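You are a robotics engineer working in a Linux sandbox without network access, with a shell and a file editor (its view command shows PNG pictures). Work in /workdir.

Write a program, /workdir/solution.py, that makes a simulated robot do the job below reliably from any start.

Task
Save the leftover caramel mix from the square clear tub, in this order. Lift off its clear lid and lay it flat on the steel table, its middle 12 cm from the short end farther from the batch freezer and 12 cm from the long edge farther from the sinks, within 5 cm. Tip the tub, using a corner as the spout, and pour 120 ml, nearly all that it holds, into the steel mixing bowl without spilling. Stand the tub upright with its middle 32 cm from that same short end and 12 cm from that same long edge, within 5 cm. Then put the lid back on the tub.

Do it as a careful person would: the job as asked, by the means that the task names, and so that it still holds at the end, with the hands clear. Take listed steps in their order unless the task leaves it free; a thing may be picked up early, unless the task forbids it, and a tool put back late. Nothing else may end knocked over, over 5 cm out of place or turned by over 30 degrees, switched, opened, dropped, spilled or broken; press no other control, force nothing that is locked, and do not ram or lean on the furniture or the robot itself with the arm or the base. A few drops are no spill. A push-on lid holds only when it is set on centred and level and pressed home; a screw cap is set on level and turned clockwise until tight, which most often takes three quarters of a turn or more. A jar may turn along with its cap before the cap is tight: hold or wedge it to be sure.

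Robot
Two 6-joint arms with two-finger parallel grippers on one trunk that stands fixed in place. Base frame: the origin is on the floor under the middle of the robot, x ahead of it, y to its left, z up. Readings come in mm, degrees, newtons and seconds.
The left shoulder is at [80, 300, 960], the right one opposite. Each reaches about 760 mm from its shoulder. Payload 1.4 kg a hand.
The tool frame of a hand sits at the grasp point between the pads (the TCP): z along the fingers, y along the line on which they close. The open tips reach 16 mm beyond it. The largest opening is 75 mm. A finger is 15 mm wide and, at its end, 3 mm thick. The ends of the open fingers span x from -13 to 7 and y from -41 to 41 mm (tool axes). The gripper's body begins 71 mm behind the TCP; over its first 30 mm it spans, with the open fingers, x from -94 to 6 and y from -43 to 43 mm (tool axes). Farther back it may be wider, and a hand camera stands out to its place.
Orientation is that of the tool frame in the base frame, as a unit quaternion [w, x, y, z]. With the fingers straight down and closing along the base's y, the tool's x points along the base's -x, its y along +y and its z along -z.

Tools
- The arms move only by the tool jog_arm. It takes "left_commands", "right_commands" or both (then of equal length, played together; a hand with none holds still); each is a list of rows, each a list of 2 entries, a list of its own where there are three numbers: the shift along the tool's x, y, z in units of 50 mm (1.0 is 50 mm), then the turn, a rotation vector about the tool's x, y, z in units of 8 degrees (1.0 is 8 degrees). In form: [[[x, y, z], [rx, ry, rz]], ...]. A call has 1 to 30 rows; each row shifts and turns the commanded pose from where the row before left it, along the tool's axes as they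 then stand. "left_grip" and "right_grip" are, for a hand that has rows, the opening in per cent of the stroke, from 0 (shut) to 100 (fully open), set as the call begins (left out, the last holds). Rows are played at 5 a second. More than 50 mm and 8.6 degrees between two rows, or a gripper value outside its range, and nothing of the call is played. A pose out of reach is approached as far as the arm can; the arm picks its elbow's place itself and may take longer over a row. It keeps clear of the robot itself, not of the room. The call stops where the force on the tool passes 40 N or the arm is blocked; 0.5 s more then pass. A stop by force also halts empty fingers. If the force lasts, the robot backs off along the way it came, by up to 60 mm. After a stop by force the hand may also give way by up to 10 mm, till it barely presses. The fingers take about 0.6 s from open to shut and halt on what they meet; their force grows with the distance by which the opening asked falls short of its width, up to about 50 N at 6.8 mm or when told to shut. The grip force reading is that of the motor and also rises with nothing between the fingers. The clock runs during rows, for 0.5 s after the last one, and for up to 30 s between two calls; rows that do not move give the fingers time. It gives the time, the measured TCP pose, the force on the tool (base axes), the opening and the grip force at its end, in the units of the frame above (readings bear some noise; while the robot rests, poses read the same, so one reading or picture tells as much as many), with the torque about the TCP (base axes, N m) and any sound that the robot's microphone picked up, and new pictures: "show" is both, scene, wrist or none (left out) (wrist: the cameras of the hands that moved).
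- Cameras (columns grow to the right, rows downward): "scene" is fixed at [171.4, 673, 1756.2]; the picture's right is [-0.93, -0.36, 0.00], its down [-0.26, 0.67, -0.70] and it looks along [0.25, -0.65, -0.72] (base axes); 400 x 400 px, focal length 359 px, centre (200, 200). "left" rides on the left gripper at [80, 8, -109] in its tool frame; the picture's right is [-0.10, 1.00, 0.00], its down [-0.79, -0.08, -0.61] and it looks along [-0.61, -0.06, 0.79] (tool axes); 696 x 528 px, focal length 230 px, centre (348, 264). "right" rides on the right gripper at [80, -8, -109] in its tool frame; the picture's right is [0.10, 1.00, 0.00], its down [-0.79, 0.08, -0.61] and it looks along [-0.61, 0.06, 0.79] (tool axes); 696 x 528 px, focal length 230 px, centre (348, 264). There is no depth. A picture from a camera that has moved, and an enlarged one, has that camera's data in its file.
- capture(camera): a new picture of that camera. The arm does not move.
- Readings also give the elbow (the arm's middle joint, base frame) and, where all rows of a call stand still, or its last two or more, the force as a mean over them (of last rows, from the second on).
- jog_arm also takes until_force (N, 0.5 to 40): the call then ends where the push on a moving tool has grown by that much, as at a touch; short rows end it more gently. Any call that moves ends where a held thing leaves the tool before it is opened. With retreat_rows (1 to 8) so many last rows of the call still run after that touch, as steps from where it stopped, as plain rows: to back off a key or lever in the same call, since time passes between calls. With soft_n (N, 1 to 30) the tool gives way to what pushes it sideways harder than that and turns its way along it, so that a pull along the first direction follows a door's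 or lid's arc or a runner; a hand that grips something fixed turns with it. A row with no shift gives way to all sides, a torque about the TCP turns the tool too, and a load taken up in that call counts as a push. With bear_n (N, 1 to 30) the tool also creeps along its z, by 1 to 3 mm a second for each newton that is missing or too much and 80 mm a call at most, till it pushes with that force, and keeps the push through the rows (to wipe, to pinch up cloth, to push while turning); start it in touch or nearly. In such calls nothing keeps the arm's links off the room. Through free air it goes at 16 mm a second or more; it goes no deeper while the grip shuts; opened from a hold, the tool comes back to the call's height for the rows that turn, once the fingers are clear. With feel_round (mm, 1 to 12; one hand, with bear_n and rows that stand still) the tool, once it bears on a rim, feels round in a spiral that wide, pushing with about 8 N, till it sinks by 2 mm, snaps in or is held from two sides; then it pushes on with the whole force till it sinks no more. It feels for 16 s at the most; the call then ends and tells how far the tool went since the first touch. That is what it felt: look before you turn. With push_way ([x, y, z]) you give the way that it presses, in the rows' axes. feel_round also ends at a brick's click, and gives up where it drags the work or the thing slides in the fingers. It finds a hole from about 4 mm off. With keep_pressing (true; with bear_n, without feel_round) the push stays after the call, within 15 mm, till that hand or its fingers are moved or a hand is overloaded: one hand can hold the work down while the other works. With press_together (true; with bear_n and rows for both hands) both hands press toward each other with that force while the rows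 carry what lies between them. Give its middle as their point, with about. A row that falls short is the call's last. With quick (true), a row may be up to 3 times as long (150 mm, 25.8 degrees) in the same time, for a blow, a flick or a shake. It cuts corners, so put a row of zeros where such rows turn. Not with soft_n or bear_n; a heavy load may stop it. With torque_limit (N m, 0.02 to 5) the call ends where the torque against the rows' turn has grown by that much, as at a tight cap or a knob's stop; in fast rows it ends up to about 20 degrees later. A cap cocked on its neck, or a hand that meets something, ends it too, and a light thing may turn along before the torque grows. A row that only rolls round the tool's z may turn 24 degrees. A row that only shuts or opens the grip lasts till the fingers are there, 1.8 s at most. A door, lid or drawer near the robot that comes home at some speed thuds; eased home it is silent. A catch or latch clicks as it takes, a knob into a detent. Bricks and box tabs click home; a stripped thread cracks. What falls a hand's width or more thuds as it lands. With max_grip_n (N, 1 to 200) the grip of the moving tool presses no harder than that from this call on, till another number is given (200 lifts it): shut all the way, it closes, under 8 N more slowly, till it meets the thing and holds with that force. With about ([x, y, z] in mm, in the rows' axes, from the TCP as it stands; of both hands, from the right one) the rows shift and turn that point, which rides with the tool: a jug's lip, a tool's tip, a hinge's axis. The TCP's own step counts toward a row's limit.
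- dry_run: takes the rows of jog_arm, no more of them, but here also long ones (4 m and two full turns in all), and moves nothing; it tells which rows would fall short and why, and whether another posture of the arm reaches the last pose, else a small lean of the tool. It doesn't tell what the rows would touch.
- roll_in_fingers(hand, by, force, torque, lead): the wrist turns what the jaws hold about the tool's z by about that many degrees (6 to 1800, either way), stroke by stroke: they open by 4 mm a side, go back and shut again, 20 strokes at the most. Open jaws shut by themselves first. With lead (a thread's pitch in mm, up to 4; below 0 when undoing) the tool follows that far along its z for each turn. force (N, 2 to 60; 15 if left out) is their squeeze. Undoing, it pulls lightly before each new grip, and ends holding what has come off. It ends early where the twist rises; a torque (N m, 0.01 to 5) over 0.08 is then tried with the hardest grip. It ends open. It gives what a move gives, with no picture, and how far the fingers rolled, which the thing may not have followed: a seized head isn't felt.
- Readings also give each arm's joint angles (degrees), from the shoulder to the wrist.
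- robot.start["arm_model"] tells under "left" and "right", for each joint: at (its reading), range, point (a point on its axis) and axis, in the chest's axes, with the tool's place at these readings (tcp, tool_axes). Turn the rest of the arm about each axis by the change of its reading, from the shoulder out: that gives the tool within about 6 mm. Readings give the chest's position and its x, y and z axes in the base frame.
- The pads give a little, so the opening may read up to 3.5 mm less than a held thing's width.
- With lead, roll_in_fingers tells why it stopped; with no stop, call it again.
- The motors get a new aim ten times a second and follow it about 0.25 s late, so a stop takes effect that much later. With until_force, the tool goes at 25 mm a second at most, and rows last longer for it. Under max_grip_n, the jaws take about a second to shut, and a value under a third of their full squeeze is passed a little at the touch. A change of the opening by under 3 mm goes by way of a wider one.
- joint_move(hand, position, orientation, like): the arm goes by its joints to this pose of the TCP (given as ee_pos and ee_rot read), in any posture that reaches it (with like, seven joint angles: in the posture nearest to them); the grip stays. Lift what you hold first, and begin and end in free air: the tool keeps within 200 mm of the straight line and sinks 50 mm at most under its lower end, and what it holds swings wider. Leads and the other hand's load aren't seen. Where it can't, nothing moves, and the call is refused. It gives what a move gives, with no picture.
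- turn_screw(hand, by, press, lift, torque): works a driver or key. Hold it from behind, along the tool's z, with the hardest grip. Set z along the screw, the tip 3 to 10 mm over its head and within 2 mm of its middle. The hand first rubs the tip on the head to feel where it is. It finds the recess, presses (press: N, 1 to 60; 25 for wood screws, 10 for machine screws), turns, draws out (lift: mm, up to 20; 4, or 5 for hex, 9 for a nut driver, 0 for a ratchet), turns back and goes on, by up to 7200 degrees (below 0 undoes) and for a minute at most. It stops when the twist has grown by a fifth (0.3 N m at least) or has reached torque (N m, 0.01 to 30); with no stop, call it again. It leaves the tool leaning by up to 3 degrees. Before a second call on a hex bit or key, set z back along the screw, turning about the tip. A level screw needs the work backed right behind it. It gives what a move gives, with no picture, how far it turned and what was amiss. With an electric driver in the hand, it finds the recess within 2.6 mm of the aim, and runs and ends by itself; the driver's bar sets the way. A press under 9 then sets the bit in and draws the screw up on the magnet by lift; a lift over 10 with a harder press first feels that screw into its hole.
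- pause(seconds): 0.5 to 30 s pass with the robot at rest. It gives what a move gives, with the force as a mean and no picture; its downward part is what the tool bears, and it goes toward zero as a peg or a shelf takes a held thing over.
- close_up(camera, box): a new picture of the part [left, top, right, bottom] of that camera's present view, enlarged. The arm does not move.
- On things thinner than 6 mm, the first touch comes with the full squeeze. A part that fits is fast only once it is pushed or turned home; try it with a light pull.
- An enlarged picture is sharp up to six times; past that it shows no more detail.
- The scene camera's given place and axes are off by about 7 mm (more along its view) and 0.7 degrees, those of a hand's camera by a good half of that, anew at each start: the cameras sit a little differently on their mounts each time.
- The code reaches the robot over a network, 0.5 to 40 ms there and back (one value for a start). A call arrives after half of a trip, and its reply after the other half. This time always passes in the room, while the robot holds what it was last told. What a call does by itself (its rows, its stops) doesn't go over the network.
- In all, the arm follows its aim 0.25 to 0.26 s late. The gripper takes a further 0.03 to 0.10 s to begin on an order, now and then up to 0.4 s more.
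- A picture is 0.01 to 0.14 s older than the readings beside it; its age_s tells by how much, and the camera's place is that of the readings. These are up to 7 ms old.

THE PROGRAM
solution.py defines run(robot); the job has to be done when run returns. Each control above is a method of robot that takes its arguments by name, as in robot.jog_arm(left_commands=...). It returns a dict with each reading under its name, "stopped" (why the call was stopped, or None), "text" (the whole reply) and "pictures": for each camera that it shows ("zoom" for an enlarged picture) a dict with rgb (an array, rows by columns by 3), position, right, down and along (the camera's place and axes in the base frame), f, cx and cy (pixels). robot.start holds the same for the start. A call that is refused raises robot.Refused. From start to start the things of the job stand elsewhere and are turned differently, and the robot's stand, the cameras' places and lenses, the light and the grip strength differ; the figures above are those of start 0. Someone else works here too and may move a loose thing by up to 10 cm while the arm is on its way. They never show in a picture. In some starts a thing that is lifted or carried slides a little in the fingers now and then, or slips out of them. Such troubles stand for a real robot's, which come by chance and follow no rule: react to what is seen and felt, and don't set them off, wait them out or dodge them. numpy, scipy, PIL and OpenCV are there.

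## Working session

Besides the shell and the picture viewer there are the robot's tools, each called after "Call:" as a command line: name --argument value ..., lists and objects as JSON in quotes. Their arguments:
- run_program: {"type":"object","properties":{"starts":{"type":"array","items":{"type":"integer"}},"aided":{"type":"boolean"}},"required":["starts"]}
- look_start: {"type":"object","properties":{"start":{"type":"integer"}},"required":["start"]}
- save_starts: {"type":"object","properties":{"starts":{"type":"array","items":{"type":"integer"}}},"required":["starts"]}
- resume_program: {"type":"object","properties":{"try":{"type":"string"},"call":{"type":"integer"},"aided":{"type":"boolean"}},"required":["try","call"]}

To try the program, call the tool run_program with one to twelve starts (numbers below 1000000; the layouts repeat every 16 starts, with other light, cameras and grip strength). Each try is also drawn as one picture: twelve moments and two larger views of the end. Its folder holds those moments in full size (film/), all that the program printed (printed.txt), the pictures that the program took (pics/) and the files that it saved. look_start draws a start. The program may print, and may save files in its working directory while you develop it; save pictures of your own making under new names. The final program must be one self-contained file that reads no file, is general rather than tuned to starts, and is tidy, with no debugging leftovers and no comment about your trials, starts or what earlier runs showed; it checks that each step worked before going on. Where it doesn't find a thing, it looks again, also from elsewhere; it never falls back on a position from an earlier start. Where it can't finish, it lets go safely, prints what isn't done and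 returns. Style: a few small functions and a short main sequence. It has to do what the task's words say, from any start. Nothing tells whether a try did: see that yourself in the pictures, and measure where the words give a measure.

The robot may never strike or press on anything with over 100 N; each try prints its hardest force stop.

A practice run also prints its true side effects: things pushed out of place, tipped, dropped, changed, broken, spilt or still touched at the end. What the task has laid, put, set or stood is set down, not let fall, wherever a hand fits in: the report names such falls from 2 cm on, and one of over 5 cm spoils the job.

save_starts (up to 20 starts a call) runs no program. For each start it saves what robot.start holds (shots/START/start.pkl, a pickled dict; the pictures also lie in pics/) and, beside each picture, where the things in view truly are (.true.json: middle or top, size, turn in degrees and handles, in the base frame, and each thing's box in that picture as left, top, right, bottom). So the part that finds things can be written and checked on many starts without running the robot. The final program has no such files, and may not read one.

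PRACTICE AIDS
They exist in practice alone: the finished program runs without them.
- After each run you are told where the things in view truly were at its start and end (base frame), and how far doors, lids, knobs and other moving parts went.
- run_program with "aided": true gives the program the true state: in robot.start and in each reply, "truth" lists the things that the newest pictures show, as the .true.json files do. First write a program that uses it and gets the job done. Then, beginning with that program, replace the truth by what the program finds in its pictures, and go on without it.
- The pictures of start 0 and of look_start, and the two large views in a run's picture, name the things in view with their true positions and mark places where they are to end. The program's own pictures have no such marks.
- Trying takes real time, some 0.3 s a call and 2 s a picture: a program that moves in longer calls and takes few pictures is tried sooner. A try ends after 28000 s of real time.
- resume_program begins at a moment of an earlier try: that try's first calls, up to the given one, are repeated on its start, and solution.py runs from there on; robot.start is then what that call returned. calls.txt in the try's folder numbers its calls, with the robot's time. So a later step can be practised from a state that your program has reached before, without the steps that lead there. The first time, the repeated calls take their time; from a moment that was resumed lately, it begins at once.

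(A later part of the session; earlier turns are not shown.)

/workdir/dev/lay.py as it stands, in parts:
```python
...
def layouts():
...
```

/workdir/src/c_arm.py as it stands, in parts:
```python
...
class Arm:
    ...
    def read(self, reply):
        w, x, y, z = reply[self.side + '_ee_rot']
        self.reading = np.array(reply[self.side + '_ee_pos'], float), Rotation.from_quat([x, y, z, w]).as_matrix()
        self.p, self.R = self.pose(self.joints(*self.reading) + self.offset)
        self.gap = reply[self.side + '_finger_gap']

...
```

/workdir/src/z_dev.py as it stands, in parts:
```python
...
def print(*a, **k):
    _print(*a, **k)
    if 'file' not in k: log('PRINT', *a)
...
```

```bash
cd /workdir/src && cat c_arm.py d_steps.py
```

```text
# ---------------------------------------------------------------- arms

LOW = np.array([-140, -88, 30, -88, -88, -118.0])       # base, shoulder, elbow, wrist pitch, yaw, roll
HIGH = np.array([140, 118, 175, 88, 88, 118.0])
LINKS = np.array([264, 252.3, 74])
ELBOW_ZERO = 13.75
WRIST = np.array([-43.7, 0, -166.3])                    # from the TCP, in tool axes
GRIPPER = np.array([*itertools.product((6, -20, -45, -70), (-43, 43), (-71, -101)), (90, -20, -109), (90, 20, -109)])
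PARK = [-10, -26, 80, 82, 0, 0]                         # of the left arm; the right one mirrors it
LOOKOUTS = [[-15, -40, 115, 65, 0, 0], [5, -30, 90, 80, 0, 0], [-35, -15, 75, 78, 0, 0]]


class Arm:
    """One arm with its camera. It learns how far its wrist is from the readings and its joints from their aims."""

    def __init__(self, robot, side):
        self.robot, self.side, self.sign = robot, side, 1 if side == 'left' else -1
        self.shoulder = np.array([60, 300 * self.sign, 960.0])
        self.offset = np.zeros(6)
        self.picked = None
        self.read(robot.start)
        self.command = self.reading
        self.settle()
        self.eye = View(robot.start['pictures'][side]).carry(self.reading, (np.zeros(3), np.eye(3)))

    def pose(self, q):
        slopes = np.radians(np.cumsum(q[1:4]) - [0, ELBOW_ZERO, 0])
        R = turn('z', q[0]) @ turn('y', sum(q[1:4])) @ turn('x', q[4]) @ turn('z', q[5])
        wrist = turn('z', q[0]) @ [20 + LINKS @ np.sin(slopes), 0, LINKS @ np.cos(slopes)]
        return self.shoulder + wrist - R @ WRIST, R

    def joints(self, p, R):
        """The joint angles for a pose; beyond the arm's length the elbow reads straight."""
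        w = p + R @ WRIST - self.shoulder
        base = np.degrees(np.arctan2(w[1], w[0]))
        M = turn('z', -base) @ R
        slope = np.arctan2(M[0, 2], M[2, 2]) % (2 * np.pi)
        (a, b, c), r, h = LINKS, np.hypot(w[0], w[1]) - 20, w[2]
        r, h = r - c * np.sin(slope), h - c * np.cos(slope)
        bend = np.arccos(np.clip((r * r + h * h - a * a - b * b) / (2 * a * b), -1, 1))
        shoulder = np.degrees(np.arctan2(r, h) - np.arctan2(b * np.sin(bend), a + b * np.cos(bend)))
        elbow = np.degrees(bend) + ELBOW_ZERO
        yaw, roll = np.degrees([-np.arcsin(np.clip(M[1, 2], -1, 1)), np.arctan2(M[1, 0], M[1, 1])])
        return np.array([base, shoulder, elbow, np.degrees(slope) - shoulder - elbow, yaw, roll])

    def room(self, *poses):
        """How far the joints stay from their limits at these poses."""
        q = np.array([self.joints(*pose) for pose in poses]) - self.offset
        return min((q - LOW).min(), (HIGH - q).min())

    def read(self, reply):
        w, x, y, z = reply[self.side + '_ee_rot']
        self.reading = np.array(reply[self.side + '_ee_pos'], float), Rotation.from_quat([x, y, z, w]).as_matrix()
        self.p, self.R = self.pose(self.joints(*self.reading) + self.offset)
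        self.gap = reply[self.side + '_finger_gap']

    def settle(self):
        """Takes where the hand has come to rest as its aim."""
        self.aim = self.p, self.R
        self.lag = self.joints(*self.command) - self.joints(*self.aim)

    def follow(self, poses, step=30, turn_step=6, learn=1.0, slack=np.inf, opening=None, rest=0):
        """Moves in straight lines through the poses; gives False if the hand is held up by more than the slack.

        Pass learn=0 where the hand touches something.
        """
        way = [self.aim]
        for goal in poses:
            way += between(way[-1], goal, step, turn_step)
        if poses and self.room(*way[1:]) < min(-2, self.room(way[0]) - 0.5):
            raise Trouble(f'the {self.side} hand cannot reach {way[-1][0].round()}')
        rows, command = [], self.command
        for aim in way[1:]:
            q = np.clip(self.joints(*aim) + self.lag, LOW + [0, 1, -8, 1, 1, 1], HIGH - 1)
            for p, R in between(command, self.pose(q), 48, 8):
                rows.append([(command[1].T @ (p - command[0]) / 50).tolist(), (rotvec(command[1].T @ R) / 8).tolist()])
                command = p, R
        rows += [[[0, 0, 0], [0, 0, 0]]] * rest
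        grip = {} if opening is None else {self.side + '_grip': opening / 0.75}
        for i in range(0, len(rows), 30):
            reply = self.robot.jog_arm(**{self.side + '_commands': rows[i:i + 30]}, **grip)
            self.read(reply)
            if reply['stopped'] or poses and 'out of reach' in reply['text']:
                self.command = self.reading
                self.settle()
                raise Trouble(f"the {self.side} arm stopped: {reply['stopped'] or 'out of reach'}")
        self.aim, self.command = way[-1], command
        if self.picked and opening is None and self.gap < 6:
            self.settle()
            raise Trouble(f'the {self.side} hand lost what it held')
        if self.p[2] - self.aim[0][2] > slack:
            return False
        self.lag += learn * (self.joints(*command) - self.joints(self.p, self.R) - self.lag)
        return True

    def move(self, p, R=None, **how):
        return self.follow([(p, self.aim[1] if R is None else R)], **how)

    def shift(self, by, **how):
        self.move(self.aim[0] + by, **how)

    def swing(self, p, R, **how):
        """Goes to a pose by turning the joints evenly."""
        a, b = self.joints(*self.aim), self.joints(p, R)
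        self.follow([self.pose(a + (b - a) * k / 4) for k in range(1, 5)], **how)

    def posture(self, q):
        self.swing(*self.pose(np.multiply(q, [self.sign, 1, 1, 1, 1, 1]) + self.offset))

    def raised(self, pose, by):
        """The pose lifted, and drawn back as far as the arm's reach asks."""
        for back in range(0, 200, 10):
            high = pose[0] + [-back, 0, by], pose[1]
            if self.room(high) > 3:
                break
        return high

    def lower(self, p, R):
        """Comes down on a pose, and a little beyond if need be; tells whether the hand came to rest on something."""
        self.move(*self.raised((p, R), 64), step=20, learn=0.8)
        height, free = 48, self.move(*self.raised((p, R), 48), step=8, learn=0.7, slack=16)
        while height > -20:
            step, before = 12 if free and height > 12 else 4, self.p[2]
            height -= step
            goal = self.raised((p, R), height) if height > 12 else (p + UP * height, R)
            free = self.move(*goal, step=6, learn=0.7 * (free and height >= 12), slack=5 + max(height, 0) / 5)
            if not free and before - self.p[2] < step / 4:
                return True
        return False

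    def grip(self, opening):
        self.follow([], opening=opening, rest=4, learn=0)

    def grasp(self, least, most):
        self.grip(0)
        if not least < self.gap < most:
            raise Trouble(f'the {self.side} hand missed its hold')
        self.picked = self.p, self.aim[1]

    def let_go(self):
        """Opens the fingers and draws the hand out along them, then up clear of the things."""
        self.picked = None
        self.grip(66)
        self.settle()
        across = self.R[:, 1]
        out = self.p + 65 * (UP - across * across[2]), self.R
        self.move(*self.raised(out, 0), step=9, learn=0.5)
        self.move(*self.raised(out, max(TABLE + 180 - out[0][2], 0)))

    def withdraw(self):
        """Puts back what the hand still holds, lets go and parks."""
        if self.picked and self.gap > 6:
            self.move(*self.raised(self.picked, 155))
            self.lower(*self.picked)
        if self.picked or self.p[2] < TABLE + 170:
            self.let_go()
        self.posture(PARK)

    def view(self, points=None):
        """A picture from the hand's camera, enlarged around the points if there are any."""
        if points is None:
            picture = self.robot.capture(camera=self.side)['pictures'][self.side]
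        else:
            u = self.eye.project((points - self.p) @ self.R).ravel()
            size = np.array(self.eye.rgb.shape[1::-1])
            low, high = np.clip([[u.real.min(), u.imag.min()], [u.real.max(), u.imag.max()]], 0, size)
            half = size / 2 * np.clip(((high - low) / size).max(), 0.2, 1)
            middle = np.clip((low + high) / 2, half, size - half)
            box = np.r_[middle - half, middle + half].round().astype(int).tolist()
            picture = self.robot.close_up(camera=self.side, box=box)['pictures']['zoom']
        return View(picture).carry(self.reading, (self.p, self.R))

    def look_around(self, aside):
        """Takes wide pictures, and finds the wrist's offsets at which the room's lines in them come out square."""
        shots = []
        for q in LOOKOUTS:
            self.posture(np.add(q, [aside, 0, 0, -aside / 2, 0, 0]))
            view = self.view()
            shots.append((view, self.p, self.R, self.joints(self.p, self.R), *view.lines()))

        def squareness(changes, tolerance):
            total = 0
            for _, _, R, q, normals, length in shots:
                wrists = Rotation.from_euler('YXZ', np.atleast_2d(changes) + [sum(q[1:4]), *q[4:]], degrees=True)
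                askew = np.abs(turn('z', q[0]) @ wrists.as_matrix() @ (normals @ R).T).min(1)
                total += (length.clip(0, 150) / (1 + askew ** 2 / (tolerance ** 2 + (0.35 / length) ** 2))).sum(1)
            return total

        grid = np.array(list(itertools.product(np.arange(-10.5, 11, 1.5), repeat=3)))
        change = grid[squareness(grid, 0.018).argmax()]
        for size in (0.5, 0.15):
            change = change + (grid * size / 7)[squareness(change + grid * size / 7, 0.007).argmax()]
        change = np.r_[0, 0, 0, change]
        self.offset = self.offset + change
        self.p, self.R = self.pose(self.joints(*self.reading) + self.offset)
        self.settle()
        return [view.carry((p, R), self.pose(q + change)) for view, p, R, q, _, _ in shots]


# ---------------------------------------------------------------- finding things

def viewpoint(arm, target, distance, aside):
    """The steepest pose within reach from which the camera sees a point at that distance."""
    azimuth = np.degrees(np.arctan2(*(target - arm.shoulder)[1::-1])) + aside
    for down in range(55, 10, -5):
        R = hand(azimuth, 81 - down)
        p = target - turn('z', azimuth) @ turn('y', down) @ [distance, 0, 0] - R @ arm.eye.position
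        if arm.room((p, R)) > 5:
            break
    return p, R


def spot(arm, model, near):
    """The upright pose of a thing near a point as the camera sees it from where it is, or None."""
    for scale in (1.5, 2.8, 1.5):
        view = arm.view(near + model * [scale, scale, 1])
        match, p, R = view.fit(model, view.search(model, near, 80 * scale))
        if model is LID and view.match(HANDLE, p, R) < (0.1 if on_tub(p) else 0.3):
            match = 0
        if scale > 2:
            near = np.r_[p[:2], near[2]]
        elif match > 0.42 and apart(p, near) < 45:
            return upright(model, p, R)
    return None


def find(arm, name, model, *places, plausible=lambda p: True):
    """Looks for a thing at each of the places, and then again from other sides."""
    for distance, aside in ((340, 0), (350, 15), (350, -15), (430, 0)):
        for near in places:
            arm.swing(*viewpoint(arm, near + model.mean((0, 1)) * 0.8, distance, aside))
            thing = spot(arm, model, near)
            if thing and plausible(thing[0]):
                return thing
    raise Trouble(f'the {name} was not found')


def confirm(arm, model, thing):
    """A close look on the way to a thing; it corrects the pose, or tells that the thing has been moved."""
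    view = arm.view(thing[0] + model * 1.3 @ thing[1].T)
    fits = [view.fit(model, guesses) for guesses in ([thing], view.search(model, thing[0], 110))]
    match, p, R = max(fits, key=lambda fit: fit[0] + 0.08 * (apart(fit[1], thing[0]) < 25))
    p, R = upright(model, p, R)
    if match < 0.25 or apart(p, thing[0]) > 25:
        raise Trouble('a thing is no longer where it was seen')
    return p, turn('z', heading(R, np.degrees(np.arctan2(thing[1][1, 0], thing[1][0, 0]))))


def tub_offset(arm, tub):
    return arm.view(tub[0] + BODY * [2.2, 2.2, 1] @ tub[1].T).tub_offset(*tub)


def watch(arm, model, near):
    """Parks an arm with its camera on the tub; gives a check that the tub still stands where it does now."""
    arm.posture(PARK)
    tub = spot(arm, model, near)

    def check():
        if tub and tub_offset(arm, tub) > 30:
            raise Trouble('the tub has been moved')
    return check


def clear_of(thing, radius, height, *poses):
    """Whether the gripper's body and its camera stay out of an upright cylinder at these poses."""
    points = np.concatenate([p + GRIPPER @ R.T for p, R in poses]) - thing
    return ((np.hypot(points[:, 0], points[:, 1]) > radius) | (points[:, 2] > height)).all()


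# ---------------------------------------------------------------- the lid

def on_tub(lid):
    return lid[2] > TABLE + 50


def lid_grasp(arm, lid, goal, tub):
    """The hand's lean, and its angle to the handle, with which both places are within reach."""
    def reaches(thing, skew, lean):
        R = hand(heading(thing[1], -25) + skew, lean)
        low, high = (thing[0] + UP * 13, R), (thing[0] + UP * 50, R)
        return arm.room(low, high) > 3 and (on_tub(thing[0]) or clear_of(tub, 115, 110, low))

    options = [(lean + 1.5 * max(lean - TABLE_LEAN, 0) + abs(skew), lean, skew)
               for lean in range(45, 80 if on_tub(lid[0]) else TABLE_LEAN + 1, 2)
               if reaches(goal, 0, min(lean, TABLE_LEAN)) for skew in range(-40, 41, 5) if reaches(lid, skew, lean)]
    if not options:
        raise Trouble('the lid is out of reach')
    return min(options)[1:]


def take_lid(arm, lid, goal, tub):
    """Lifts the lid by its handle; gives the lean with which the hand is to set it down."""
    lean, skew = lid_grasp(arm, lid, goal, tub)
    azimuth = heading(lid[1], -25) + skew
    arm.move(*arm.raised((lid[0] + turn('z', azimuth) @ [-65, 0, 0], hand(azimuth, min(lean, 50))), 100), opening=70)
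    lid = confirm(arm, LID, lid)
    azimuth = heading(lid[1], azimuth - skew) + skew
    p = lid[0] + UP * 16
    arm.lower(p, hand(azimuth, lean))
    arm.grasp(12, 24)
    arm.move(p + UP * 25, step=8)
    if not on_tub(p):
        arm.shift(away(p, tub, 215), step=10)
    arm.move(*arm.raised(arm.aim, CARRY - arm.aim[0][2]), step=15)
    return min(lean, TABLE_LEAN)


def put_lid(arm, goal, lean):
    """Sets the held lid down; the hand still holds it."""
    p, R = goal[0] + UP * 16, hand(heading(goal[1], -25), lean)
    arm.move(*arm.raised((p, R), CARRY - p[2]))
    if not arm.lower(p, R):
        raise Trouble('the lid met nothing to rest on')


def seat_lid(arm):
    """Bears lightly on the lid with loose fingers and circles, so that it drops into the rim."""
    arm.picked = None
    arm.grip(25)
    p, R = arm.aim[0] - UP * 4, arm.aim[1]
    radii = np.r_[np.linspace(8, 18, 10), np.linspace(18, 8, 10)]
    circle = [p + turn('z', 40 * k) @ [r, 0, 0] for k, r in enumerate(radii)]
    arm.follow([(at, R) for at in [p, *circle, p]], learn=0)


# ---------------------------------------------------------------- the tub

class Pinch:
    """A hold on the tub's side wall. The hand is rolled outward so that rim and wall wedge between the pads."""
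    LIFTING = (55, 30, 8, 24), (60, 26, 8, 27), (48, 36, 5, 20), (64, 21, 10, 29)       # lean, depth, along, roll
    SLIDING = *LIFTING, (58, 26, -30, 26)

    def __init__(self, arm, quarter, kind):
        lean, depth, along, roll = kind
        self.arm, self.quarter, self.half = arm, quarter, np.array((81, 88) if quarter % 2 else (88, 81))
        self.rolled = turn('x', -arm.sign * roll)
        self.p = np.array([along, arm.sign * (self.half[1] - 8), 100]) - self.rolled @ UP * depth
        self.R = self.rolled @ hand(0, lean)

    def frame(self, tub):
        """The tub's pose with x along the held wall."""
        return tub[0], turn('z', heading(tub[1]) + 90 * self.quarter)

    def at(self, frame, back=0, out=0):
        """The hand's pose on the tub, or drawn back and out from it."""
        return frame[0] + frame[1] @ (self.p + self.rolled @ [-back, 0, out]), frame[1] @ self.R

    def room(self, frame, bowl):
        """The joints' room for this hold, up to 10 degrees; below zero where the bowl is in the way."""
        if not clear_of(bowl, 142, 132, self.at(frame), self.at(frame, 0, 30)):
            return -1
        return min(self.arm.room(self.at(frame), self.at(frame, 0, 65), self.at(frame, 80, 110)), 10)

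    def pouring(self, target, toward, tilt):
        """The hand's pose with the wall's far corner tipped over a point, the tub just clear of the bowl's rim."""
        T = turn('z', toward) @ turn('y', tilt) @ turn('z', 45)
        spout = np.r_[(self.half - 14) * [1, -1], 100]
        corners = np.array([[60, -57, 0], [60, 57, 0], [-60, -57, 0], [80, -77, 100]])
        height = 155 + max(45 - tilt, 0) / 2 - ((corners - spout) @ T.T)[:, 2].min()
        return self.at((target + turn('z', toward) @ [-15, 0, height] - T @ spout, T))

    def aim_pour(self, bowl):
        """The point in the bowl and the direction for which the pour is within reach, or None."""
        for short in (0, 20, 40, 55):
            target = bowl - [short, 0, 0]
            room, toward = max((self.arm.room(*(self.pouring(target, toward, t) for t in (10, 45, 92))), toward)
                               for toward in range(-115, -40, 5))
            if room > 4:
                return target, toward
        return None


def pinches(arm, kinds):
    return [Pinch(arm, quarter, kind) for kind in kinds for quarter in (0, 1, -1)]


def pouring_pinch(arm, tub, bowl):
    """A pinch with which the tub can be taken, lifted past the bowl and poured, or None."""
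    ranked = sorted(((c.room(c.frame(tub), bowl), c) for c in pinches(arm, Pinch.LIFTING)), key=lambda c: -c[0])
    return next((c for room, c in ranked if room > 3 and apart(tub[0], bowl) > 245 and c.aim_pour(bowl)), None)


def take_tub(pinch, model, tub):
    """Pinches the tub's wall; gives the tub's pose with x along that wall."""
    arm, frame = pinch.arm, pinch.frame(tub)
    arm.move(*pinch.at(frame, 80, 110), opening=54)
    p, R = confirm(arm, model, tub)
    frame = p, R @ tub[1].T @ frame[1]
    arm.move(*arm.raised(pinch.at(frame, 0, 85), 0))
    arm.move(*arm.raised(pinch.at(frame, 0, 58), 0), step=10, learn=0.7)
    if not all(arm.move(*pinch.at(frame, 0, out), step=10, learn=learn, slack=16) for out, learn in ((8, 0.7), (0, 0))):
        raise Trouble('the fingers came down on the tub')
    arm.grasp(10, 22)
    return frame


def slide_tub(arm, model, tub, by, angle, bowl):
    """Slides and turns the tub on the table; gives False if this arm cannot reach."""
    def moved(frame):
        return frame[0] + by * [1, 1, 0], turn('z', angle) @ frame[1]

    room, pinch = max(((min(c.room(c.frame(tub), bowl), c.room(moved(c.frame(tub)), bowl)), c)
                       for c in pinches(arm, Pinch.SLIDING)), key=lambda c: c[0])
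    if room > 3:
        arm.move(*pinch.at(moved(take_tub(pinch, model, tub))), step=8, turn_step=3, learn=0)
        arm.let_go()
    return room > 3


def lift_tub(arm):
    start = arm.aim
    for height in (20, 40, 70, 100, 155):
        arm.move(*arm.raised(start, height), step=12)


def hold_over_bowl(pinch, bowl):
    """Brings the tub over the bowl, tilted short of pouring, and follows the bowl if it has been moved."""
    for _ in range(3):
        aim = pinch.aim_pour(bowl)
        if not aim:
            break
        pinch.arm.follow([pinch.pouring(*aim, t) for t in (10, 25, 40)], step=20, turn_step=4)
        pinch.arm.move(*pinch.pouring(*aim, 45), step=15, turn_step=2)
        seen = spot(pinch.arm, BOWL, bowl)
        if not seen:
            break
        if apart(seen[0], bowl) < 22:
            return bowl, aim
        bowl = np.r_[seen[0][:2], bowl[2]]
    raise Trouble('the tub could not be brought over the bowl')


def tip(pinch, aim, tilt):
    """Tips the tub slowly, lets it run and brings it back to where nothing flows."""
    arm = pinch.arm
    for t in (55, 65, tilt - 6, tilt):
        arm.move(*pinch.pouring(*aim, t), step=10, turn_step=1.5)
    arm.robot.pause(seconds=5)
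    arm.follow([pinch.pouring(*aim, t) for t in (65, 50)], step=20, turn_step=4)
    arm.move(*pinch.pouring(*aim, 45), step=15, turn_step=2)


def caramel_left(pinch):
    """The ml in the tilted tub, from the size of the pool in its lowest corner."""
    arm = pinch.arm
    arm.robot.pause(seconds=2)
    pool = arm.p + arm.R @ pinch.R.T @ (np.r_[(pinch.half - 35) * [1, -1], 15] - pinch.p)
    return FULL * (arm.view().caramel_area(pool) / 7200) ** 1.4


def stand_tub(pinch, goal, bowl):
    """Stands the held tub as near to the goal as the arm reaches, turned so that the other hand can put the lid on."""
    arm = pinch.arm
    for shift in sorted(itertools.product(range(-200, 101, 10), range(-150, 41, 10), [0]), key=np.linalg.norm):
        frames = [(goal + shift, turn('z', azimuth)) for azimuth in range(-40, 75, 5)]
        options = [(abs(heading(frame[1] @ turn('z', 90 * pinch.quarter), -20) + 20) - 2 * room, k)
                   for k, frame in enumerate(frames) for room in [pinch.room(frame, bowl)] if room > 4]
        if options and apart(goal + shift, bowl) > 235:
            break
    else:
        raise Trouble("the tub's place is out of reach")
    pose = pinch.at(frames[min(options)[1]])
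    arm.move(*arm.raised(pose, 160))
    arm.lower(*pose)
    arm.let_go()
    return goal + shift


# ---------------------------------------------------------------- the job

def first_sight(view, model, near):
    return view.fit(model, view.search(model, np.array([*near, TABLE]), 220))[1]


class Job:
    """The steps. Each one looks, acts, and returns whether it then sees its work done.

    Places are kept as the left camera sees them; the right one sees them shifted by self.shift.
    """

    def __init__(self, robot):
        self.left, self.right = Arm(robot, 'left'), Arm(robot, 'right')
        self.tub = self.lid = self.bowl = self.corner = self.pinch = None
        self.shift, self.caramel, self.asides = np.zeros(3), FULL, itertools.cycle((0, 8, -8))

    def survey(self):
        """find the tub, the bowl and the table's corner"""
        for arm in (self.left, self.right):
            if arm.p[2] < TABLE + 80:
                arm.move(np.r_[arm.p[0] - 15, arm.p[1], TABLE + 80])
            arm.posture(PARK)
        aside = next(self.asides)
        self.bowl = first_sight(self.right.look_around(aside)[1], BOWL, (520, -280))
        self.right.posture(PARK)
        views = self.left.look_around(aside)
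        self.tub = find(self.left, 'tub', CLOSED_TUB, first_sight(views[2], CLOSED_TUB, (520, 20)))
        self.corner = table_corner(views, self.tub[0])
        self.lid = self.tub[0] + SEAT, self.tub[1]
        return True

    @property
    def tub_model(self):
        return FULL_TUB if self.caramel > FULL / 2 else RIM

    def find_lid(self):
        tub = self.tub[0]
        self.lid = find(self.left, 'lid', LID, self.lid[0], tub + [0, 170, 0], self.corner + LID_PLACE, tub + SEAT,
                        plausible=lambda p: apart(p, tub) < 130 if on_tub(p) else apart(p, tub) > 100)
        if on_tub(self.lid[0]):
            self.tub = self.lid[0] - SEAT, self.lid[1]

    def find_tub(self):
        near = np.r_[self.tub[0][:2], self.corner[2]]
        self.tub = find(self.left, 'tub', self.tub_model, near, near - [0, 150, 0])

    def move_lid(self, goal):
        """Sets the lid down at a pose, still holding it. If it slips, it will be looked for on the table first."""
        lid, self.lid = self.lid, (np.r_[self.lid[0][:2], self.corner[2]], self.lid[1])
        put_lid(self.left, goal, take_lid(self.left, lid, goal, self.tub[0]))

    def lid_to_table(self):
        goal = self.corner + LID_PLACE
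        goal = goal + away(goal, self.tub[0], 190, 30), np.eye(3)
        self.move_lid(goal)
        self.lid = goal
        self.left.let_go()
        self.find_lid()

    def lay_lid(self):
        """lay the lid at its place on the table"""
        self.find_lid()
        self.lid_to_table()
        return not on_tub(self.lid[0]) and apart(self.lid[0], self.corner + LID_PLACE) < 38

    def slide(self, by, angle):
        """Slides the tub with the left hand, or else with the right one."""
        if not slide_tub(self.left, self.tub_model, self.tub, by, angle, self.bowl - self.shift):
            self.left.posture(PARK)
            tub = find(self.right, 'tub', self.tub_model, self.tub[0] + self.shift)
            if not slide_tub(self.right, self.tub_model, tub, by, angle, self.bowl):
                raise Trouble('the tub is out of reach')
            self.right.posture(PARK)
        self.tub = self.tub[0] + by, self.tub[1]

    def make_room(self, tub):
        """Slides the tub by as little as lets the right hand take it and pour."""
        moves = itertools.product(range(-120, 61, 20), range(0, 161, 20), range(-30, 31, 15))
        for x, y, angle in sorted(moves, key=lambda move: np.linalg.norm(np.multiply(move, [1, 1, 2]))):
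            by, R = np.array([x, y, 0]), turn('z', angle) @ tub[1]
            if self.tub[0][0] + x > self.corner[0] + 75 and apart(self.tub[0] + by, self.lid[0]) > 195 and \
                    all(pouring_pinch(self.right, (tub[0] + by + d, R), self.bowl) for d in ([0, -18, 0], [12, 0, 0])):
                return self.slide(by, angle)
        raise Trouble('there is no place from which the tub can be poured')

    def pour(self):
        """Tips the held tub farther each time, by what the pool in it shows, until the rest is small."""
        pinch, tilt = self.pinch, 80
        self.bowl, aim = hold_over_bowl(pinch, self.bowl)
        while self.caramel > REST + 4 and tilt < 100 and self.right.room(pinch.pouring(*aim, tilt)) > 0:
            tip(pinch, aim, tilt)
            self.caramel = caramel_left(pinch)
            tilt += np.clip(7 * (np.cbrt(self.caramel) - np.cbrt(REST)), 2, 8)
        self.right.follow([pinch.pouring(*aim, t) for t in (25, 10)], step=20, turn_step=5)

    def empty_tub(self):
        """pour the caramel into the bowl"""
        if self.caramel <= REST + 4:
            return True
        self.find_tub()
        check = watch(self.left, self.tub_model, self.tub[0])
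        self.bowl = find(self.right, 'bowl', BOWL, self.bowl, self.tub[0] - [0, 300, 0])[0]
        tub = find(self.right, 'tub', self.tub_model, np.r_[self.tub[0][:2], self.bowl[2]])
        check()
        self.shift = np.clip(tub[0] - self.tub[0], -45, 45)
        self.pinch = pouring_pinch(self.right, tub, self.bowl)
        if not self.pinch:
            self.right.posture(PARK)
            self.make_room(tub)
            return False
        self.bowl[2] = take_tub(self.pinch, self.tub_model, tub)[0][2]
        check()
        lift_tub(self.right)
        self.pour()
        if self.caramel > REST + 4:
            raise Trouble(f'about {self.caramel:.0f} ml are still in the tub')
        return True

    def tub_in_place(self):
        self.find_tub()
        return apart(self.tub[0], self.corner + TUB_PLACE) < 30 and -55 < heading(self.tub[1], -20) < 15

    def place_tub(self):
        """stand the tub at its place"""
        goal = self.corner + TUB_PLACE
        if self.right.picked:
            place = stand_tub(self.pinch, np.r_[(goal + self.shift)[:2], self.bowl[2]], self.bowl)
            self.tub = place - self.shift, self.tub[1]
            self.right.posture(PARK)
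        else:
            self.find_tub()
            angle = heading(self.tub[1], -20)
            self.slide(goal - self.tub[0], np.clip(angle, -40, 0) - angle)
        return self.tub_in_place()

    def close_tub(self):
        """put the lid back on the tub"""
        self.find_lid()
        if on_tub(self.lid[0]):
            self.lid_to_table()
        if not (self.tub_in_place() or self.place_tub()):
            return False
        check = watch(self.right, RIM, self.tub[0] + self.shift)
        seat = self.tub[0] + SEAT, self.tub[1]
        self.move_lid(seat)
        check()
        self.lid = seat
        seat_lid(self.left)
        self.left.let_go()
        self.find_lid()
        seated = on_tub(self.lid[0]) and tub_offset(self.left, self.tub) < 6.5
        return seated and apart(self.tub[0], self.corner + TUB_PLACE) < 42

    def attempt(self, step):
        """Repeats a step until it is seen to be done; after any trouble the hands first let go and withdraw."""
        for _ in range(6):
            try:
                if step():
                    return True
            except (Trouble, self.left.robot.Refused) as trouble:
                print(f'Trouble: {trouble}')
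                self.withdraw()
        return False

    def withdraw(self):
        for arm in (self.left, self.right):
            try:
                arm.withdraw()
            except (Trouble, arm.robot.Refused) as trouble:
                print(f'Trouble while withdrawing: {trouble}')


def run(robot):
    job = Job(robot)
    steps = [job.survey, job.lay_lid, job.empty_tub, job.place_tub, job.close_tub]
    while steps and job.attempt(steps[0]):
        steps.pop(0)
    job.withdraw()
    print('Not done: ' + '; '.join(step.__doc__ for step in steps) if steps else 'Done.')
```

```bash
cd /workdir/src && cat z_dev.py build.sh; cat ../dev/off.py ../dev/show.sh; ls ../dev ..; ls ../runs 2>/dev/null | tail -30
```

```text
# ================= development diagnostics (not part of the final program)
import pickle, traceback, sys
np.set_printoptions(precision=1, suppress=True, linewidth=200)
KNOWN, DATA, CLOCK, TARGET = {}, [], [0, 0], [None]
PEEK = PROBE = False
def log(*a):
    with open('log.txt', 'a') as f: print(f'[{CLOCK[1]:3d} {CLOCK[0]:5.1f}]', *a, file=f)
_print = print
def print(*a, **k):
    _print(*a, **k)
    if 'file' not in k: log('PRINT', *a)
def state():
    return ' | '.join(f"{n[:5]} {[int(c) for c in KNOWN[n]['centre']]} y{KNOWN[n]['yaw']:.0f} t{KNOWN[n]['tilt']}" for n in ('pan lid', 'clear tub', 'steel mixing bowl') if n in KNOWN)
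class Spy:
    def __init__(s, robot):
        s.robot, s.start, s.Refused = robot, robot.start, robot.Refused; s.take(robot.start)
    def take(s, r):
        for t in r.get('truth') or []: KNOWN[t['name']] = t
        CLOCK[0] = r.get('time_s', CLOCK[0])
    def __getattr__(s, n):
        def call(**k):
            r = getattr(s.robot, n)(**k); s.take(r); CLOCK[1] += 1
            t = r['text'].lower()
            if r.get('stopped') or 'sound' in t or 'heard' in t or 'reach' in t:
                log('REPLY', ' / '.join(l for l in r['text'].split('\n') if not l.startswith(('left_', 'right_', 'chest', 'time_s')))[:500])
            return r
        return call
def model_name(m):
    return next((k for k, v in globals().items() if v is m), '?')
def callers():
    return [f.name for f in traceback.extract_stack()[:-2] if f.name not in ('move', 'shift', 'follow', 'swing', 'posture', 'grip', '<genexpr>', '<listcomp>')]
_fit, _follow, _init, _run, _left, _off, _put = View.fit, Arm.follow, View.__init__, run, caramel_left, View.tub_offset, put_lid
def init(s, picture):
    _init(s, picture); s.raw = picture
def keep(v, **k):
    DATA.append(dict(pic=v.raw, position=v.position, axes=v.axes, truth=dict(KNOWN), call=CLOCK[1], **k))
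def fit(s, model, guesses, *a, **k):
    r = _fit(s, model, guesses, *a, **k); name = model_name(model); who = '.'.join(callers()[-2:])
    t = KNOWN.get({'LID': 'pan lid', 'BOWL': 'steel mixing bowl'}.get(name, 'clear tub')); p, R = upright(model, *r[1:3]); e = ''
    if t: e = f"err {p - (np.array(t['centre']) - [0, 0, t['size'][2] / 2])} yaw {heading(R, t['yaw']) - t['yaw']:.1f}"
    log(f'FIT {len(DATA)} {who} {name} {r[0]:.2f}', f'hd {s.match(HANDLE, *r[1:]):.2f}' if name == 'LID' else '', f'{p} h{heading(R):.0f}', e)
    keep(s, who=who, name=name, guesses=guesses, result=r)
    return r
def off(s, p, R):
    r = _off(s, p, R); log(f'OFFSET {len(DATA)} {r:.1f}', state()); keep(s, who='offset', name='', result=(r, p, R)); return r
def follow(s, poses, **k):
    try: r = _follow(s, poses, **k)
    finally: log('  ', s.side[0], *callers()[-2:], s.aim[0], 'err', s.p - s.aim[0], 'rot', rotvec(s.R @ s.aim[1].T), 'gap', s.gap, 'room', round(s.room(s.aim)))
    who = callers()
    if KNOWN and PEEK and (k.get('opening') is not None and not poses or who[-1] == 'seat_lid'):
        s.robot.capture(camera='scene'); log('TRUE', who[-1], state(), 'tcp', s.p)
    return r
def caramel_left(pinch):
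    r = _left(pinch); arm = pinch.arm
    log(f'POOL {r:.1f}', state(), {k: v for k, v in KNOWN.get('clear tub', {}).items() if k not in ('name', 'centre', 'size', 'yaw', 'tilt', 'box')})
    return r
ERR = None
def put_lid(arm, goal, *a):
    log('PUT', goal[0], round(heading(goal[1])), a)
    if ERR and on_tub(goal[0]):
        e = ERR.pop(0); log('ERR', e); goal = goal[0] + [*e[:2], 0], turn('z', e[2]) @ goal[1]
    _put(arm, goal, *a)
View.fit, Arm.follow, View.__init__, View.tub_offset = fit, follow, init, off
def run(robot):
    try: _run(Spy(robot))
    except BaseException: print(traceback.format_exc()[-700:])
    pickle.dump(DATA, open('data.pkl', 'wb'))
#!/bin/bash
cd /workdir/src
cat a_head.py b_see.py c_arm.py d_steps.py > ../solution.py
if [ "$1" != final ]; then cat z_dev.py >> ../solution.py; for x in "$@"; do echo "$x" >> ../solution.py; done; fi
python -m py_compile ../solution.py && wc -l ../solution.py; rm -rf ../__pycache__
import sys,time,glob,pickle
for f in ('a_head','b_see','c_arm','d_steps'): exec(open(f'/workdir/src/{f}.py').read())
from data import load
from lay import layouts
np.set_printoptions(precision=1,suppress=True,linewidth=190)
class Fake(Arm):
    def __init__(s,side):
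        s.side=side; s.sign=1 if side=='left' else -1; s.shoulder=np.array([60,300*s.sign,960.]); s.offset=np.zeros(6)
        class E: position=np.array([80,8*s.sign,-109.])
        s.eye=E
def V(d):
    v=View(d['pic']); v.position,v.axes=d['position'],d['axes']; return v
def part(v,m,p,R):
    f=blur(edge_field(v.layers,1.2),0.7*v.f/np.linalg.norm(p-v.position)); return v.match(m,p,R,f)
def enh(rgb,gain=6):
    g=rgb.astype(np.float32); return np.clip(128+gain*(cv2.GaussianBlur(g,(0,0),0.8)-cv2.GaussianBlur(g,(0,0),7)),0,255).astype(np.uint8)
def dots(img,v,m,p,R,c=(255,0,0)):
    for u in v.project(p+m.mean(1)@R.T): cv2.circle(img,(int(round(u.real)),int(round(u.imag))),1,c,-1)
    return img
from sheet import sheet
#!/bin/bash
# usage: show.sh run [pattern]
for d in /workdir/runs/$1*; do echo "== $(basename $d)"; grep -v '^\[[ 0-9.]*\]    [lr] ' $d/log.txt | grep -E "${2:-.}" | sed -E 's/ \| steel.*t[0-9]+//; s/ +/ /g' | cut -c1-${3:-170}; done
..:
dev
pics
runs
shots
solution.py
src
start0

../dev:
arm.py
collect.py
data.py
dump.py
dv.py
geo.py
kin.py
lay.py
lib0.py
lib1.py
lib2.py
man.py
off.py
r2.py
rect.py
see.py
sheet.py
show.sh
src_v1
src_v2
sv.py
t1.py
t10.py
t11.py
t12.py
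t13.py
t14.py
t15.py
t16.py
t17.py
t18.py
t19.py
t2.py
t20.py
t21.py
t22.py
t23.py
t24.py
t25.py
t3.py
t4.py
t5.py
t6.py
t7.py
t8.py
t9.py
vol.py
016_start3
016_start4
016_start6
016_start7
016_start8
016_start9
017_start2
018_start0
018_start1
018_start12
018_start14
018_start3
018_start4
018_start8
018_start9
019_start0
019_start12
019_start4
019_start8
020_start2
020_start4
020_start5
020_start8
021_start5
022_start0
022_start1
022_start3
022_start6
022_start7
022_start9
```

```bash
cd /workdir/dev && cat t25.py t24.py lay.py data.py sheet.py; ./show.sh 022_start9 'FIT|PRINT|TRUE|PUT|OFFSET|POOL' 190
```

```text
exec(open('off.py').read())
a=Fake('right'); tub=(np.array([571.6,16.3,894.9]),turn('z',4.5)); 
for name,bowl in (('assumed',np.array([526.3,-255,886.6])),('true',np.array([512.6,-253,895]))):
  for c in pinches(a,Pinch.LIFTING)[::3]:
    fr=c.frame(tub); print(name,c.p.round(),c.at(fr,0,8)[0].round(),'room',round(c.room(fr,bowl),1))
    for out in (0,30):
        p,R=c.at(fr,0,out); P=p+GRIPPER@R.T-bowl; d=np.hypot(np.hypot(P[:,0],P[:,1])-130,P[:,2]-125); i=np.argsort(d)[:3]
        print('     ',out,[(GRIPPER[k].astype(int).tolist(),int(np.hypot(*P[k,:2])),int(P[k,2])) for k in i])
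exec(open('off.py').read())
NEAR=LID[LID[...,0].max(1)<-40]
OUT=outline(88,81,35,4); OUT=OUT[OUT[...,0].max(1)<-20]
ims=[]
for r in ('019_start0','019_start12','019_start4','019_start8'):
    for k,d in enumerate(load(r)):
        if d['who']=='probe' and d['name']=='LID' and d['where'][-1]=='grasp':
            v=V(d); _,p,R=d['result']; R=turn('z',heading(R,-25)); t=d['truth']['pan lid']; out=[]
            for m in (NEAR,OUT):
                S=np.mgrid[-40:41:2,-12:13:2,-10:11:1].reshape(3,-1).T@R.T; v.focus(p); t0=time.time()
                M=v.match(m,(p+S)[:,None,None],R,False); i=M.argmax(); far=np.abs((S-S[i])@R[:,0])>9
                s,p1,R1=v.fit(m,[(p+S[i],R)])
                out.append(f'{R.T@S[i]} {M[i]:.2f}/{M[far].max():.2f} fit {s:.2f} {R.T@(p1-p)} y{heading(R1,heading(R))-heading(R):.1f}')
            print(r[-7:],k,int(p[2]),'prior-true',(p-t['centre'])[:2],'tcp-prior',(d['tcp']-p),'|',' | '.join(out))
import json,glob,numpy as np
def layouts():
    out=[]
    for s in range(16):
        K={}
        for f in glob.glob(f'/workdir/shots/{s}/**/*.true.json',recursive=True):
            j=json.load(open(f)); j=j['things'] if isinstance(j,dict) and 'things' in j else j
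            for t in j: K[t['name']]=t
        e=K['prep table front edge']['top']
        out.append(dict(s=s,corner=np.array([e[0]-124,e[1]+555,890.]),tub=np.array(K['clear tub']['centre'][:2]+[890.]),yaw=K['clear tub']['yaw'],bowl=np.array(K['steel mixing bowl']['centre'][:2]+[890.]),K=K))
    return out
if __name__=='__main__':
    for l in layouts():
        G=l['corner']+[120,-320,0]
        print(l['s'],'corner',l['corner'][:2],'tub',l['tub'][:2],l['yaw'],'bowl',l['bowl'][:2],'d',round(np.linalg.norm(l['tub']-l['bowl'])),'goal',G[:2],'tub-goal',(l['tub']-G)[:2],'tub-corner',(l['tub']-l['corner'])[:2],'bowl-corner',(l['bowl']-l['corner'])[:2])
import pickle,glob,numpy as np
def load(run):
    return pickle.load(open(glob.glob(f'/workdir/runs/{run}/data.pkl')[0],'rb'))
def project(p,X):
    d=np.asarray(X,float)-p['position']; z=d@p['along']
    return np.stack([p['cx']+p['f']*(d@p['right'])/z,p['cy']+p['f']*(d@p['down'])/z],-1)
import sys,glob
from PIL import Image, ImageDraw
def sheet(files,cols=3,w=600,out='/workdir/pics/a.png'):
    ims=[Image.open(f).convert('RGB') if isinstance(f,str) else Image.fromarray(f) for f in files]
    ims=[im.resize((w,int(im.height*w/im.width)),Image.LANCZOS) for im in ims]
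    rows=[ims[i:i+cols] for i in range(0,len(ims),cols)]
    W=Image.new('RGB',(cols*w,sum(max(i.height for i in r) for r in rows))); y=0;k=0
    for r in rows:
        for j,im in enumerate(r):
            W.paste(im,(j*w,y))
            if isinstance(files[k],str): ImageDraw.Draw(W).text((j*w+4,y+4),files[k].split('/')[-1],fill=(255,255,0))
            k+=1
        y+=max(i.height for i in r)
    W.save(out)
if __name__=='__main__':
    run=glob.glob(f'/workdir/runs/{sys.argv[1]}_*')[0]
    fs=[f for n in sys.argv[4:] for f in sorted(glob.glob(f'{run}/pics/{n}*.png'))]
    sheet(fs,int(sys.argv[2]),int(sys.argv[3]))
== 022_start9
[ 10 12.7] FIT 0 survey.first_sight BOWL 0.82 [ 527.5 -249.5 891.2] h-8 err [32.5 3.5 1.7] yaw -6.7
[ 17 20.9] FIT 1 survey.first_sight CLOSED_TUB 0.41 [567.2 1.9 894.6] h5 err [12.2 8.9 4.6] yaw -0.8
[ 19 24.8] FIT 2 find.spot CLOSED_TUB 0.57 [568.3 3.3 893.7] h7 err [13.3 10.3 3.7] yaw 0.6
[ 21 26.9] FIT 3 find.spot LID 0.60 hd 0.52 [569.1 2.8 991.2] h6 err [14.1 9.8 4.2] yaw 0.3
[ 23 29.3] FIT 4 take_lid.confirm LID 0.45 hd 0.09 [568.2 -4.5 989.9] h6 err [13.2 2.5 2.9] yaw 0.4
[ 23 29.3] FIT 5 take_lid.confirm LID 0.50 hd 0.65 [703. -41.3 991. ] h-85 err [148. -34.3 4. ] yaw 89.0
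[ 34 40.1] TRUE grasp pan l [555, -8, 996] y-174 t0 | clear [555, -7, 940] y-174 t0 tcp [ 571.7 -4.5 1009.8]
[ 36 42.4] PUT [510.3 301.3 893.7] 0 (55,)
[ 47 53.9] TRUE let_go pan l [501, 298, 899] y180 t0 | clear [554, -7, 940] y-174 t0 tcp [514.7 301.7 916. ]
[ 51 59.4] FIT 6 find.spot LID 0.74 hd 0.77 [512.8 302.5 892.5] h-0 err [11.8 4.5 2.5] yaw -0.0
[ 53 62.6] FIT 7 find.spot FULL_TUB 0.61 [568.5 -0.8 894.4] h5 err [14.5 6.2 4.4] yaw -1.1
[ 55 66.2] FIT 8 watch.spot FULL_TUB 0.62 [570.6 -1.1 888.2] h6 err [16.6 5.9 -1.8] yaw -0.2
[ 57 69.0] FIT 9 find.spot BOWL 0.78 [ 526.6 -255.9 888.2] h75 err [31.6 -2.9 -1.3] yaw 76.1
[ 59 71.5] FIT 10 find.spot FULL_TUB 0.68 [576.2 0.4 892.3] h6 err [22.2 7.4 2.3] yaw 0.5
[ 60 71.5] OFFSET 11 12.9 pan l [501, 298, 899] y180 t0 | clear [554, -7, 940] y-174 t0
[ 63 78.4] FIT 12 take_tub.confirm FULL_TUB 0.44 [568.4 -3.7 893.7] h4 err [14.4 3.3 3.7] yaw -1.7
[ 63 78.4] FIT 13 take_tub.confirm FULL_TUB 0.44 [566.1 -3.9 893.6] h5 err [12.1 3.1 3.6] yaw -1.2
[ 69 85.5] TRUE grasp pan l [501, 298, 899] y180 t0 | clear [554, -7, 942] y-174 t2 tcp [572.7 58. 964.2]
[ 72 88.9] TRUE let_go pan l [501, 298, 899] y180 t0 | clear [554, 16, 940] y-175 t0 tcp [574.8 93.2 960.6]
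[ 76 93.9] FIT 14 find.spot FULL_TUB 0.63 [567. 22.7 894.4] h4 err [13. 6.7 4.4] yaw -1.2
[ 78 97.3] FIT 15 watch.spot FULL_TUB 0.61 [571.2 22.2 887.7] h5 err [17.2 6.2 -2.3] yaw -0.4
[ 80 100.1] FIT 16 find.spot BOWL 0.75 [ 526.3 -255. 886.6] h-84 err [31.3 -2. -2.9] yaw -83.2
[ 82 103.0] FIT 17 find.spot FULL_TUB 0.68 [575.5 24.6 893.5] h5 err [21.5 8.6 3.5] yaw 0.1
[ 83 103.0] OFFSET 18 12.9 pan l [501, 298, 899] y180 t0 | clear [554, 16, 940] y-175 t0
[ 85 106.2] FIT 19 take_tub.confirm FULL_TUB 0.52 [571.7 15.9 896.2] h5 err [17.7 -0.1 6.2] yaw 0.3
[ 85 106.2] FIT 20 take_tub.confirm FULL_TUB 0.54 [571.6 16.3 894.9] h4 err [17.6 0.3 4.9] yaw -1.0
[ 88 111.0] PRINT Trouble: the fingers came down on the tub
[ 91 113.6] TRUE let_go pan l [501, 298, 899] y180 t0 | clear [554, 16, 940] y-175 t0 tcp [591.8 -39.1 997.5]
[ 96 123.0] FIT 21 find.spot FULL_TUB 0.64 [568.1 23.3 894.6] h4 err [14.1 7.3 4.6] yaw -0.8
[ 98 126.8] FIT 22 watch.spot FULL_TUB 0.61 [570.8 20. 887.4] h5 err [16.8 4. -2.6] yaw 0.0
[100 129.7] FIT 23 find.spot BOWL 0.80 [ 521.6 -258.5 890.4] h-88 err [29.6 5.5 0.9] yaw -87.0
[102 132.4] FIT 24 find.spot FULL_TUB 0.63 [575.1 24.4 893.4] h5 err [21.1 8.4 3.4] yaw -0.2
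[103 132.4] OFFSET 25 12.9 pan l [501, 298, 899] y180 t0 | clear [554, 16, 940] y-175 t0
[105 135.7] FIT 26 take_tub.confirm FULL_TUB 0.47 [574.1 16.5 895.3] h5 err [20.1 0.5 5.3] yaw -0.4
[105 135.7] FIT 27 take_tub.confirm FULL_TUB 0.46 [576.7 17.2 894.3] h4 err [22.7 1.2 4.3] yaw -0.6
[111 142.7] TRUE grasp pan l [501, 298, 899] y180 t0 | clear [556, 13, 940] y-176 t0 tcp [587.6 -40.5 967.4]
[112 142.7] OFFSET 28 15.9 pan l [501, 298, 899] y180 t0 | clear [556, 13, 940] y-176 t0
[120 154.2] FIT 29 hold_over_bowl.spot BOWL 0.58 [ 514.8 -265.7 884.6] h41 err [22.8 -1.7 -4.9] yaw 42.0
[129 173.2] POOL 25.5 pan l [501, 298, 899] y180 t0 | clear [456, -144, 1141] y159 t40 {'foot_top_z': [1027.0, 1256.0]}
[138 192.8] POOL 11.1 pan l [501, 298, 899] y180 t0 | clear [457, -144, 1138] y159 t40 {'foot_top_z': [1023.0, 1253.0]}
[149 205.7] TRUE let_go pan l [501, 298, 899] y180 t0 | clear [512, 100, 940] y157 t0 tcp [514.5 48.9 989.9]
[154 214.4] FIT 30 find.spot RIM 0.58 [525.8 105.3 892.8] h-23 err [13.8 5.3 2.8] yaw -0.1
[156 217.1] FIT 31 find.spot LID 0.74 hd 0.77 [512.6 303.8 892.1] h0 err [11.6 5.8 2.1] yaw 0.1
[158 219.8] FIT 32 find.spot RIM 0.55 [525.9 105.9 892.5] h-23 err [13.9 5.9 2.5] yaw -0.2
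[160 221.6] FIT 33 watch.spot RIM 0.58 [545.9 106. 888.3] h-23 err [33.9 6. -1.7] yaw 0.2
[162 224.3] FIT 34 take_lid.confirm LID 0.59 hd 0.60 [511.4 304.8 891.9] h0 err [10.4 6.8 1.9] yaw 0.4
[162 224.3] FIT 35 take_lid.confirm LID 0.59 hd 0.60 [511.5 304.8 891.9] h0 err [10.5 6.8 1.9] yaw 0.3
[173 234.4] TRUE grasp pan l [474, 301, 899] y179 t0 | clear [512, 100, 940] y157 t0 tcp [518.4 305.2 911.7]
[176 239.0] PUT [525.9 105.9 989.5] -23 (45,)
[186 247.8] OFFSET 36 3.0 pan l [484, 113, 999] y156 t1 | clear [512, 100, 940] y157 t0
[188 249.6] TRUE seat_lid pan l [484, 113, 998] y156 t2 | clear [512, 100, 940] y157 t0 tcp [ 527.4 104.2 1012.3]
[190 254.5] TRUE seat_lid pan l [501, 104, 998] y157 t1 | clear [512, 101, 940] y157 t0 tcp [ 531.1 105.6 1011.7]
[192 256.2] TRUE let_go pan l [503, 107, 998] y157 t1 | clear [512, 101, 940] y157 t0 tcp [ 530.3 105.5 1011.5]
[196 261.3] FIT 37 find.spot LID 0.51 hd 0.27 [521.8 111. 992.6] h-23 err [18.8 4. 3.6] yaw -0.0
[197 261.3] OFFSET 38 5.4 pan l [503, 107, 998] y157 t1 | clear [512, 101, 940] y157 t0
[199 265.5] PRINT Done.
```

```bash
cd /workdir/dev && python -c "
exec(open('off.py').read())
L=layouts()
print(type(L))
for k in (L if isinstance(L,dict) else range(len(L))): print(k,L[k])
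" | cut -c1-250
```

```text
<class 'list'>
0 {'s': 0, 'corner': array([380., 420., 890.]), 'tub': array([514.,  12., 890.]), 'yaw': -9.0, 'bowl': array([ 530., -240.,  890.]), 'K': {'pan lid': {'name': 'pan lid', 'centre': [514.0, 12.0, 996.0], 'size': [176.0, 162.0, 18.0], 'yaw': -8.0, 'tilt
1 {'s': 1, 'corner': array([530., 470., 890.]), 'tub': array([594.,  71., 890.]), 'yaw': -178.0, 'bowl': array([ 639., -260.,  890.]), 'K': {'pan lid': {'name': 'pan lid', 'centre': [594.0, 71.0, 996.0], 'size': [176.0, 162.0, 18.0], 'yaw': -178.0, '
2 {'s': 2, 'corner': array([380., 420., 890.]), 'tub': array([509., -10., 890.]), 'yaw': -178.0, 'bowl': array([ 530., -240.,  890.]), 'K': {'pan lid': {'name': 'pan lid', 'centre': [509.0, -10.0, 996.0], 'size': [176.0, 162.0, 18.0], 'yaw': -178.0, 
3 {'s': 3, 'corner': array([330., 420., 890.]), 'tub': array([560.,  54., 890.]), 'yaw': 175.0, 'bowl': array([ 440., -279.,  890.]), 'K': {'pan lid': {'name': 'pan lid', 'centre': [560.0, 54.0, 996.0], 'size': [176.0, 162.0, 18.0], 'yaw': 175.0, 'ti
4 {'s': 4, 'corner': array([480., 420., 890.]), 'tub': array([589., -56., 890.]), 'yaw': -10.0, 'bowl': array([ 586., -355.,  890.]), 'K': {'pan lid': {'name': 'pan lid', 'centre': [589.0, -56.0, 996.0], 'size': [176.0, 162.0, 18.0], 'yaw': -10.0, 't
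5 {'s': 5, 'corner': array([330., 420., 890.]), 'tub': array([558.,  53., 890.]), 'yaw': 4.0, 'bowl': array([ 439., -251.,  890.]), 'K': {'pan lid': {'name': 'pan lid', 'centre': [558.0, 53.0, 996.0], 'size': [176.0, 162.0, 18.0], 'yaw': 4.0, 'tilt':
6 {'s': 6, 'corner': array([330., 370., 890.]), 'tub': array([430., -33., 890.]), 'yaw': 172.0, 'bowl': array([ 442., -298.,  890.]), 'K': {'pan lid': {'name': 'pan lid', 'centre': [430.0, -33.0, 996.0], 'size': [176.0, 162.0, 18.0], 'yaw': 172.0, 't
7 {'s': 7, 'corner': array([380., 470., 890.]), 'tub': array([452.,  83., 890.]), 'yaw': 173.0, 'bowl': array([ 485., -267.,  890.]), 'K': {'pan lid': {'name': 'pan lid', 'centre': [452.0, 83.0, 996.0], 'size': [176.0, 162.0, 18.0], 'yaw': 173.0, 'ti
8 {'s': 8, 'corner': array([480., 420., 890.]), 'tub': array([614.,   4., 890.]), 'yaw': 91.0, 'bowl': array([ 595., -320.,  890.]), 'K': {'pan lid': {'name': 'pan lid', 'centre': [614.0, 4.0, 996.0], 'size': [176.0, 162.0, 18.0], 'yaw': 91.0, 'tilt'
9 {'s': 9, 'corner': array([380., 420., 890.]), 'tub': array([555.,  -7., 890.]), 'yaw': -174.0, 'bowl': array([ 495., -253.,  890.]), 'K': {'pan lid': {'name': 'pan lid', 'centre': [555.0, -7.0, 996.0], 'size': [176.0, 162.0, 18.0], 'yaw': -174.0, '
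10 {'s': 10, 'corner': array([380., 420., 890.]), 'tub': array([470.,   3., 890.]), 'yaw': 1.0, 'bowl': array([ 490., -293.,  890.]), 'K': {'pan lid': {'name': 'pan lid', 'centre': [470.0, 3.0, 996.0], 'size': [176.0, 162.0, 18.0], 'yaw': 1.0, 'tilt'
11 {'s': 11, 'corner': array([380., 420., 890.]), 'tub': array([458.,  20., 890.]), 'yaw': 4.0, 'bowl': array([ 530., -240.,  890.]), 'K': {'pan lid': {'name': 'pan lid', 'centre': [458.0, 20.0, 996.0], 'size': [176.0, 162.0, 18.0], 'yaw': 4.0, 'tilt
12 {'s': 12, 'corner': array([380., 420., 890.]), 'tub': array([566., -16., 890.]), 'yaw': -82.0, 'bowl': array([ 490., -297.,  890.]), 'K': {'pan lid': {'name': 'pan lid', 'centre': [566.0, -16.0, 996.0], 'size': [176.0, 162.0, 18.0], 'yaw': -82.0, 
13 {'s': 13, 'corner': array([330., 470., 890.]), 'tub': array([515.,  88., 890.]), 'yaw': 175.0, 'bowl': array([ 445., -277.,  890.]), 'K': {'pan lid': {'name': 'pan lid', 'centre': [515.0, 88.0, 996.0], 'size': [176.0, 162.0, 18.0], 'yaw': 175.0, '
14 {'s': 14, 'corner': array([380., 420., 890.]), 'tub': array([459.,  -5., 890.]), 'yaw': 175.0, 'bowl': array([ 530., -240.,  890.]), 'K': {'pan lid': {'name': 'pan lid', 'centre': [459.0, -5.0, 996.0], 'size': [176.0, 162.0, 18.0], 'yaw': 175.0, '
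15 {'s': 15, 'corner': array([380., 420., 890.]), 'tub': array([617.,  35., 890.]), 'yaw': -174.0, 'bowl': array([ 530., -240.,  890.]), 'K': {'pan lid': {'name': 'pan lid', 'centre': [617.0, 35.0, 996.0], 'size': [176.0, 162.0, 18.0], 'yaw': -174.0,
```

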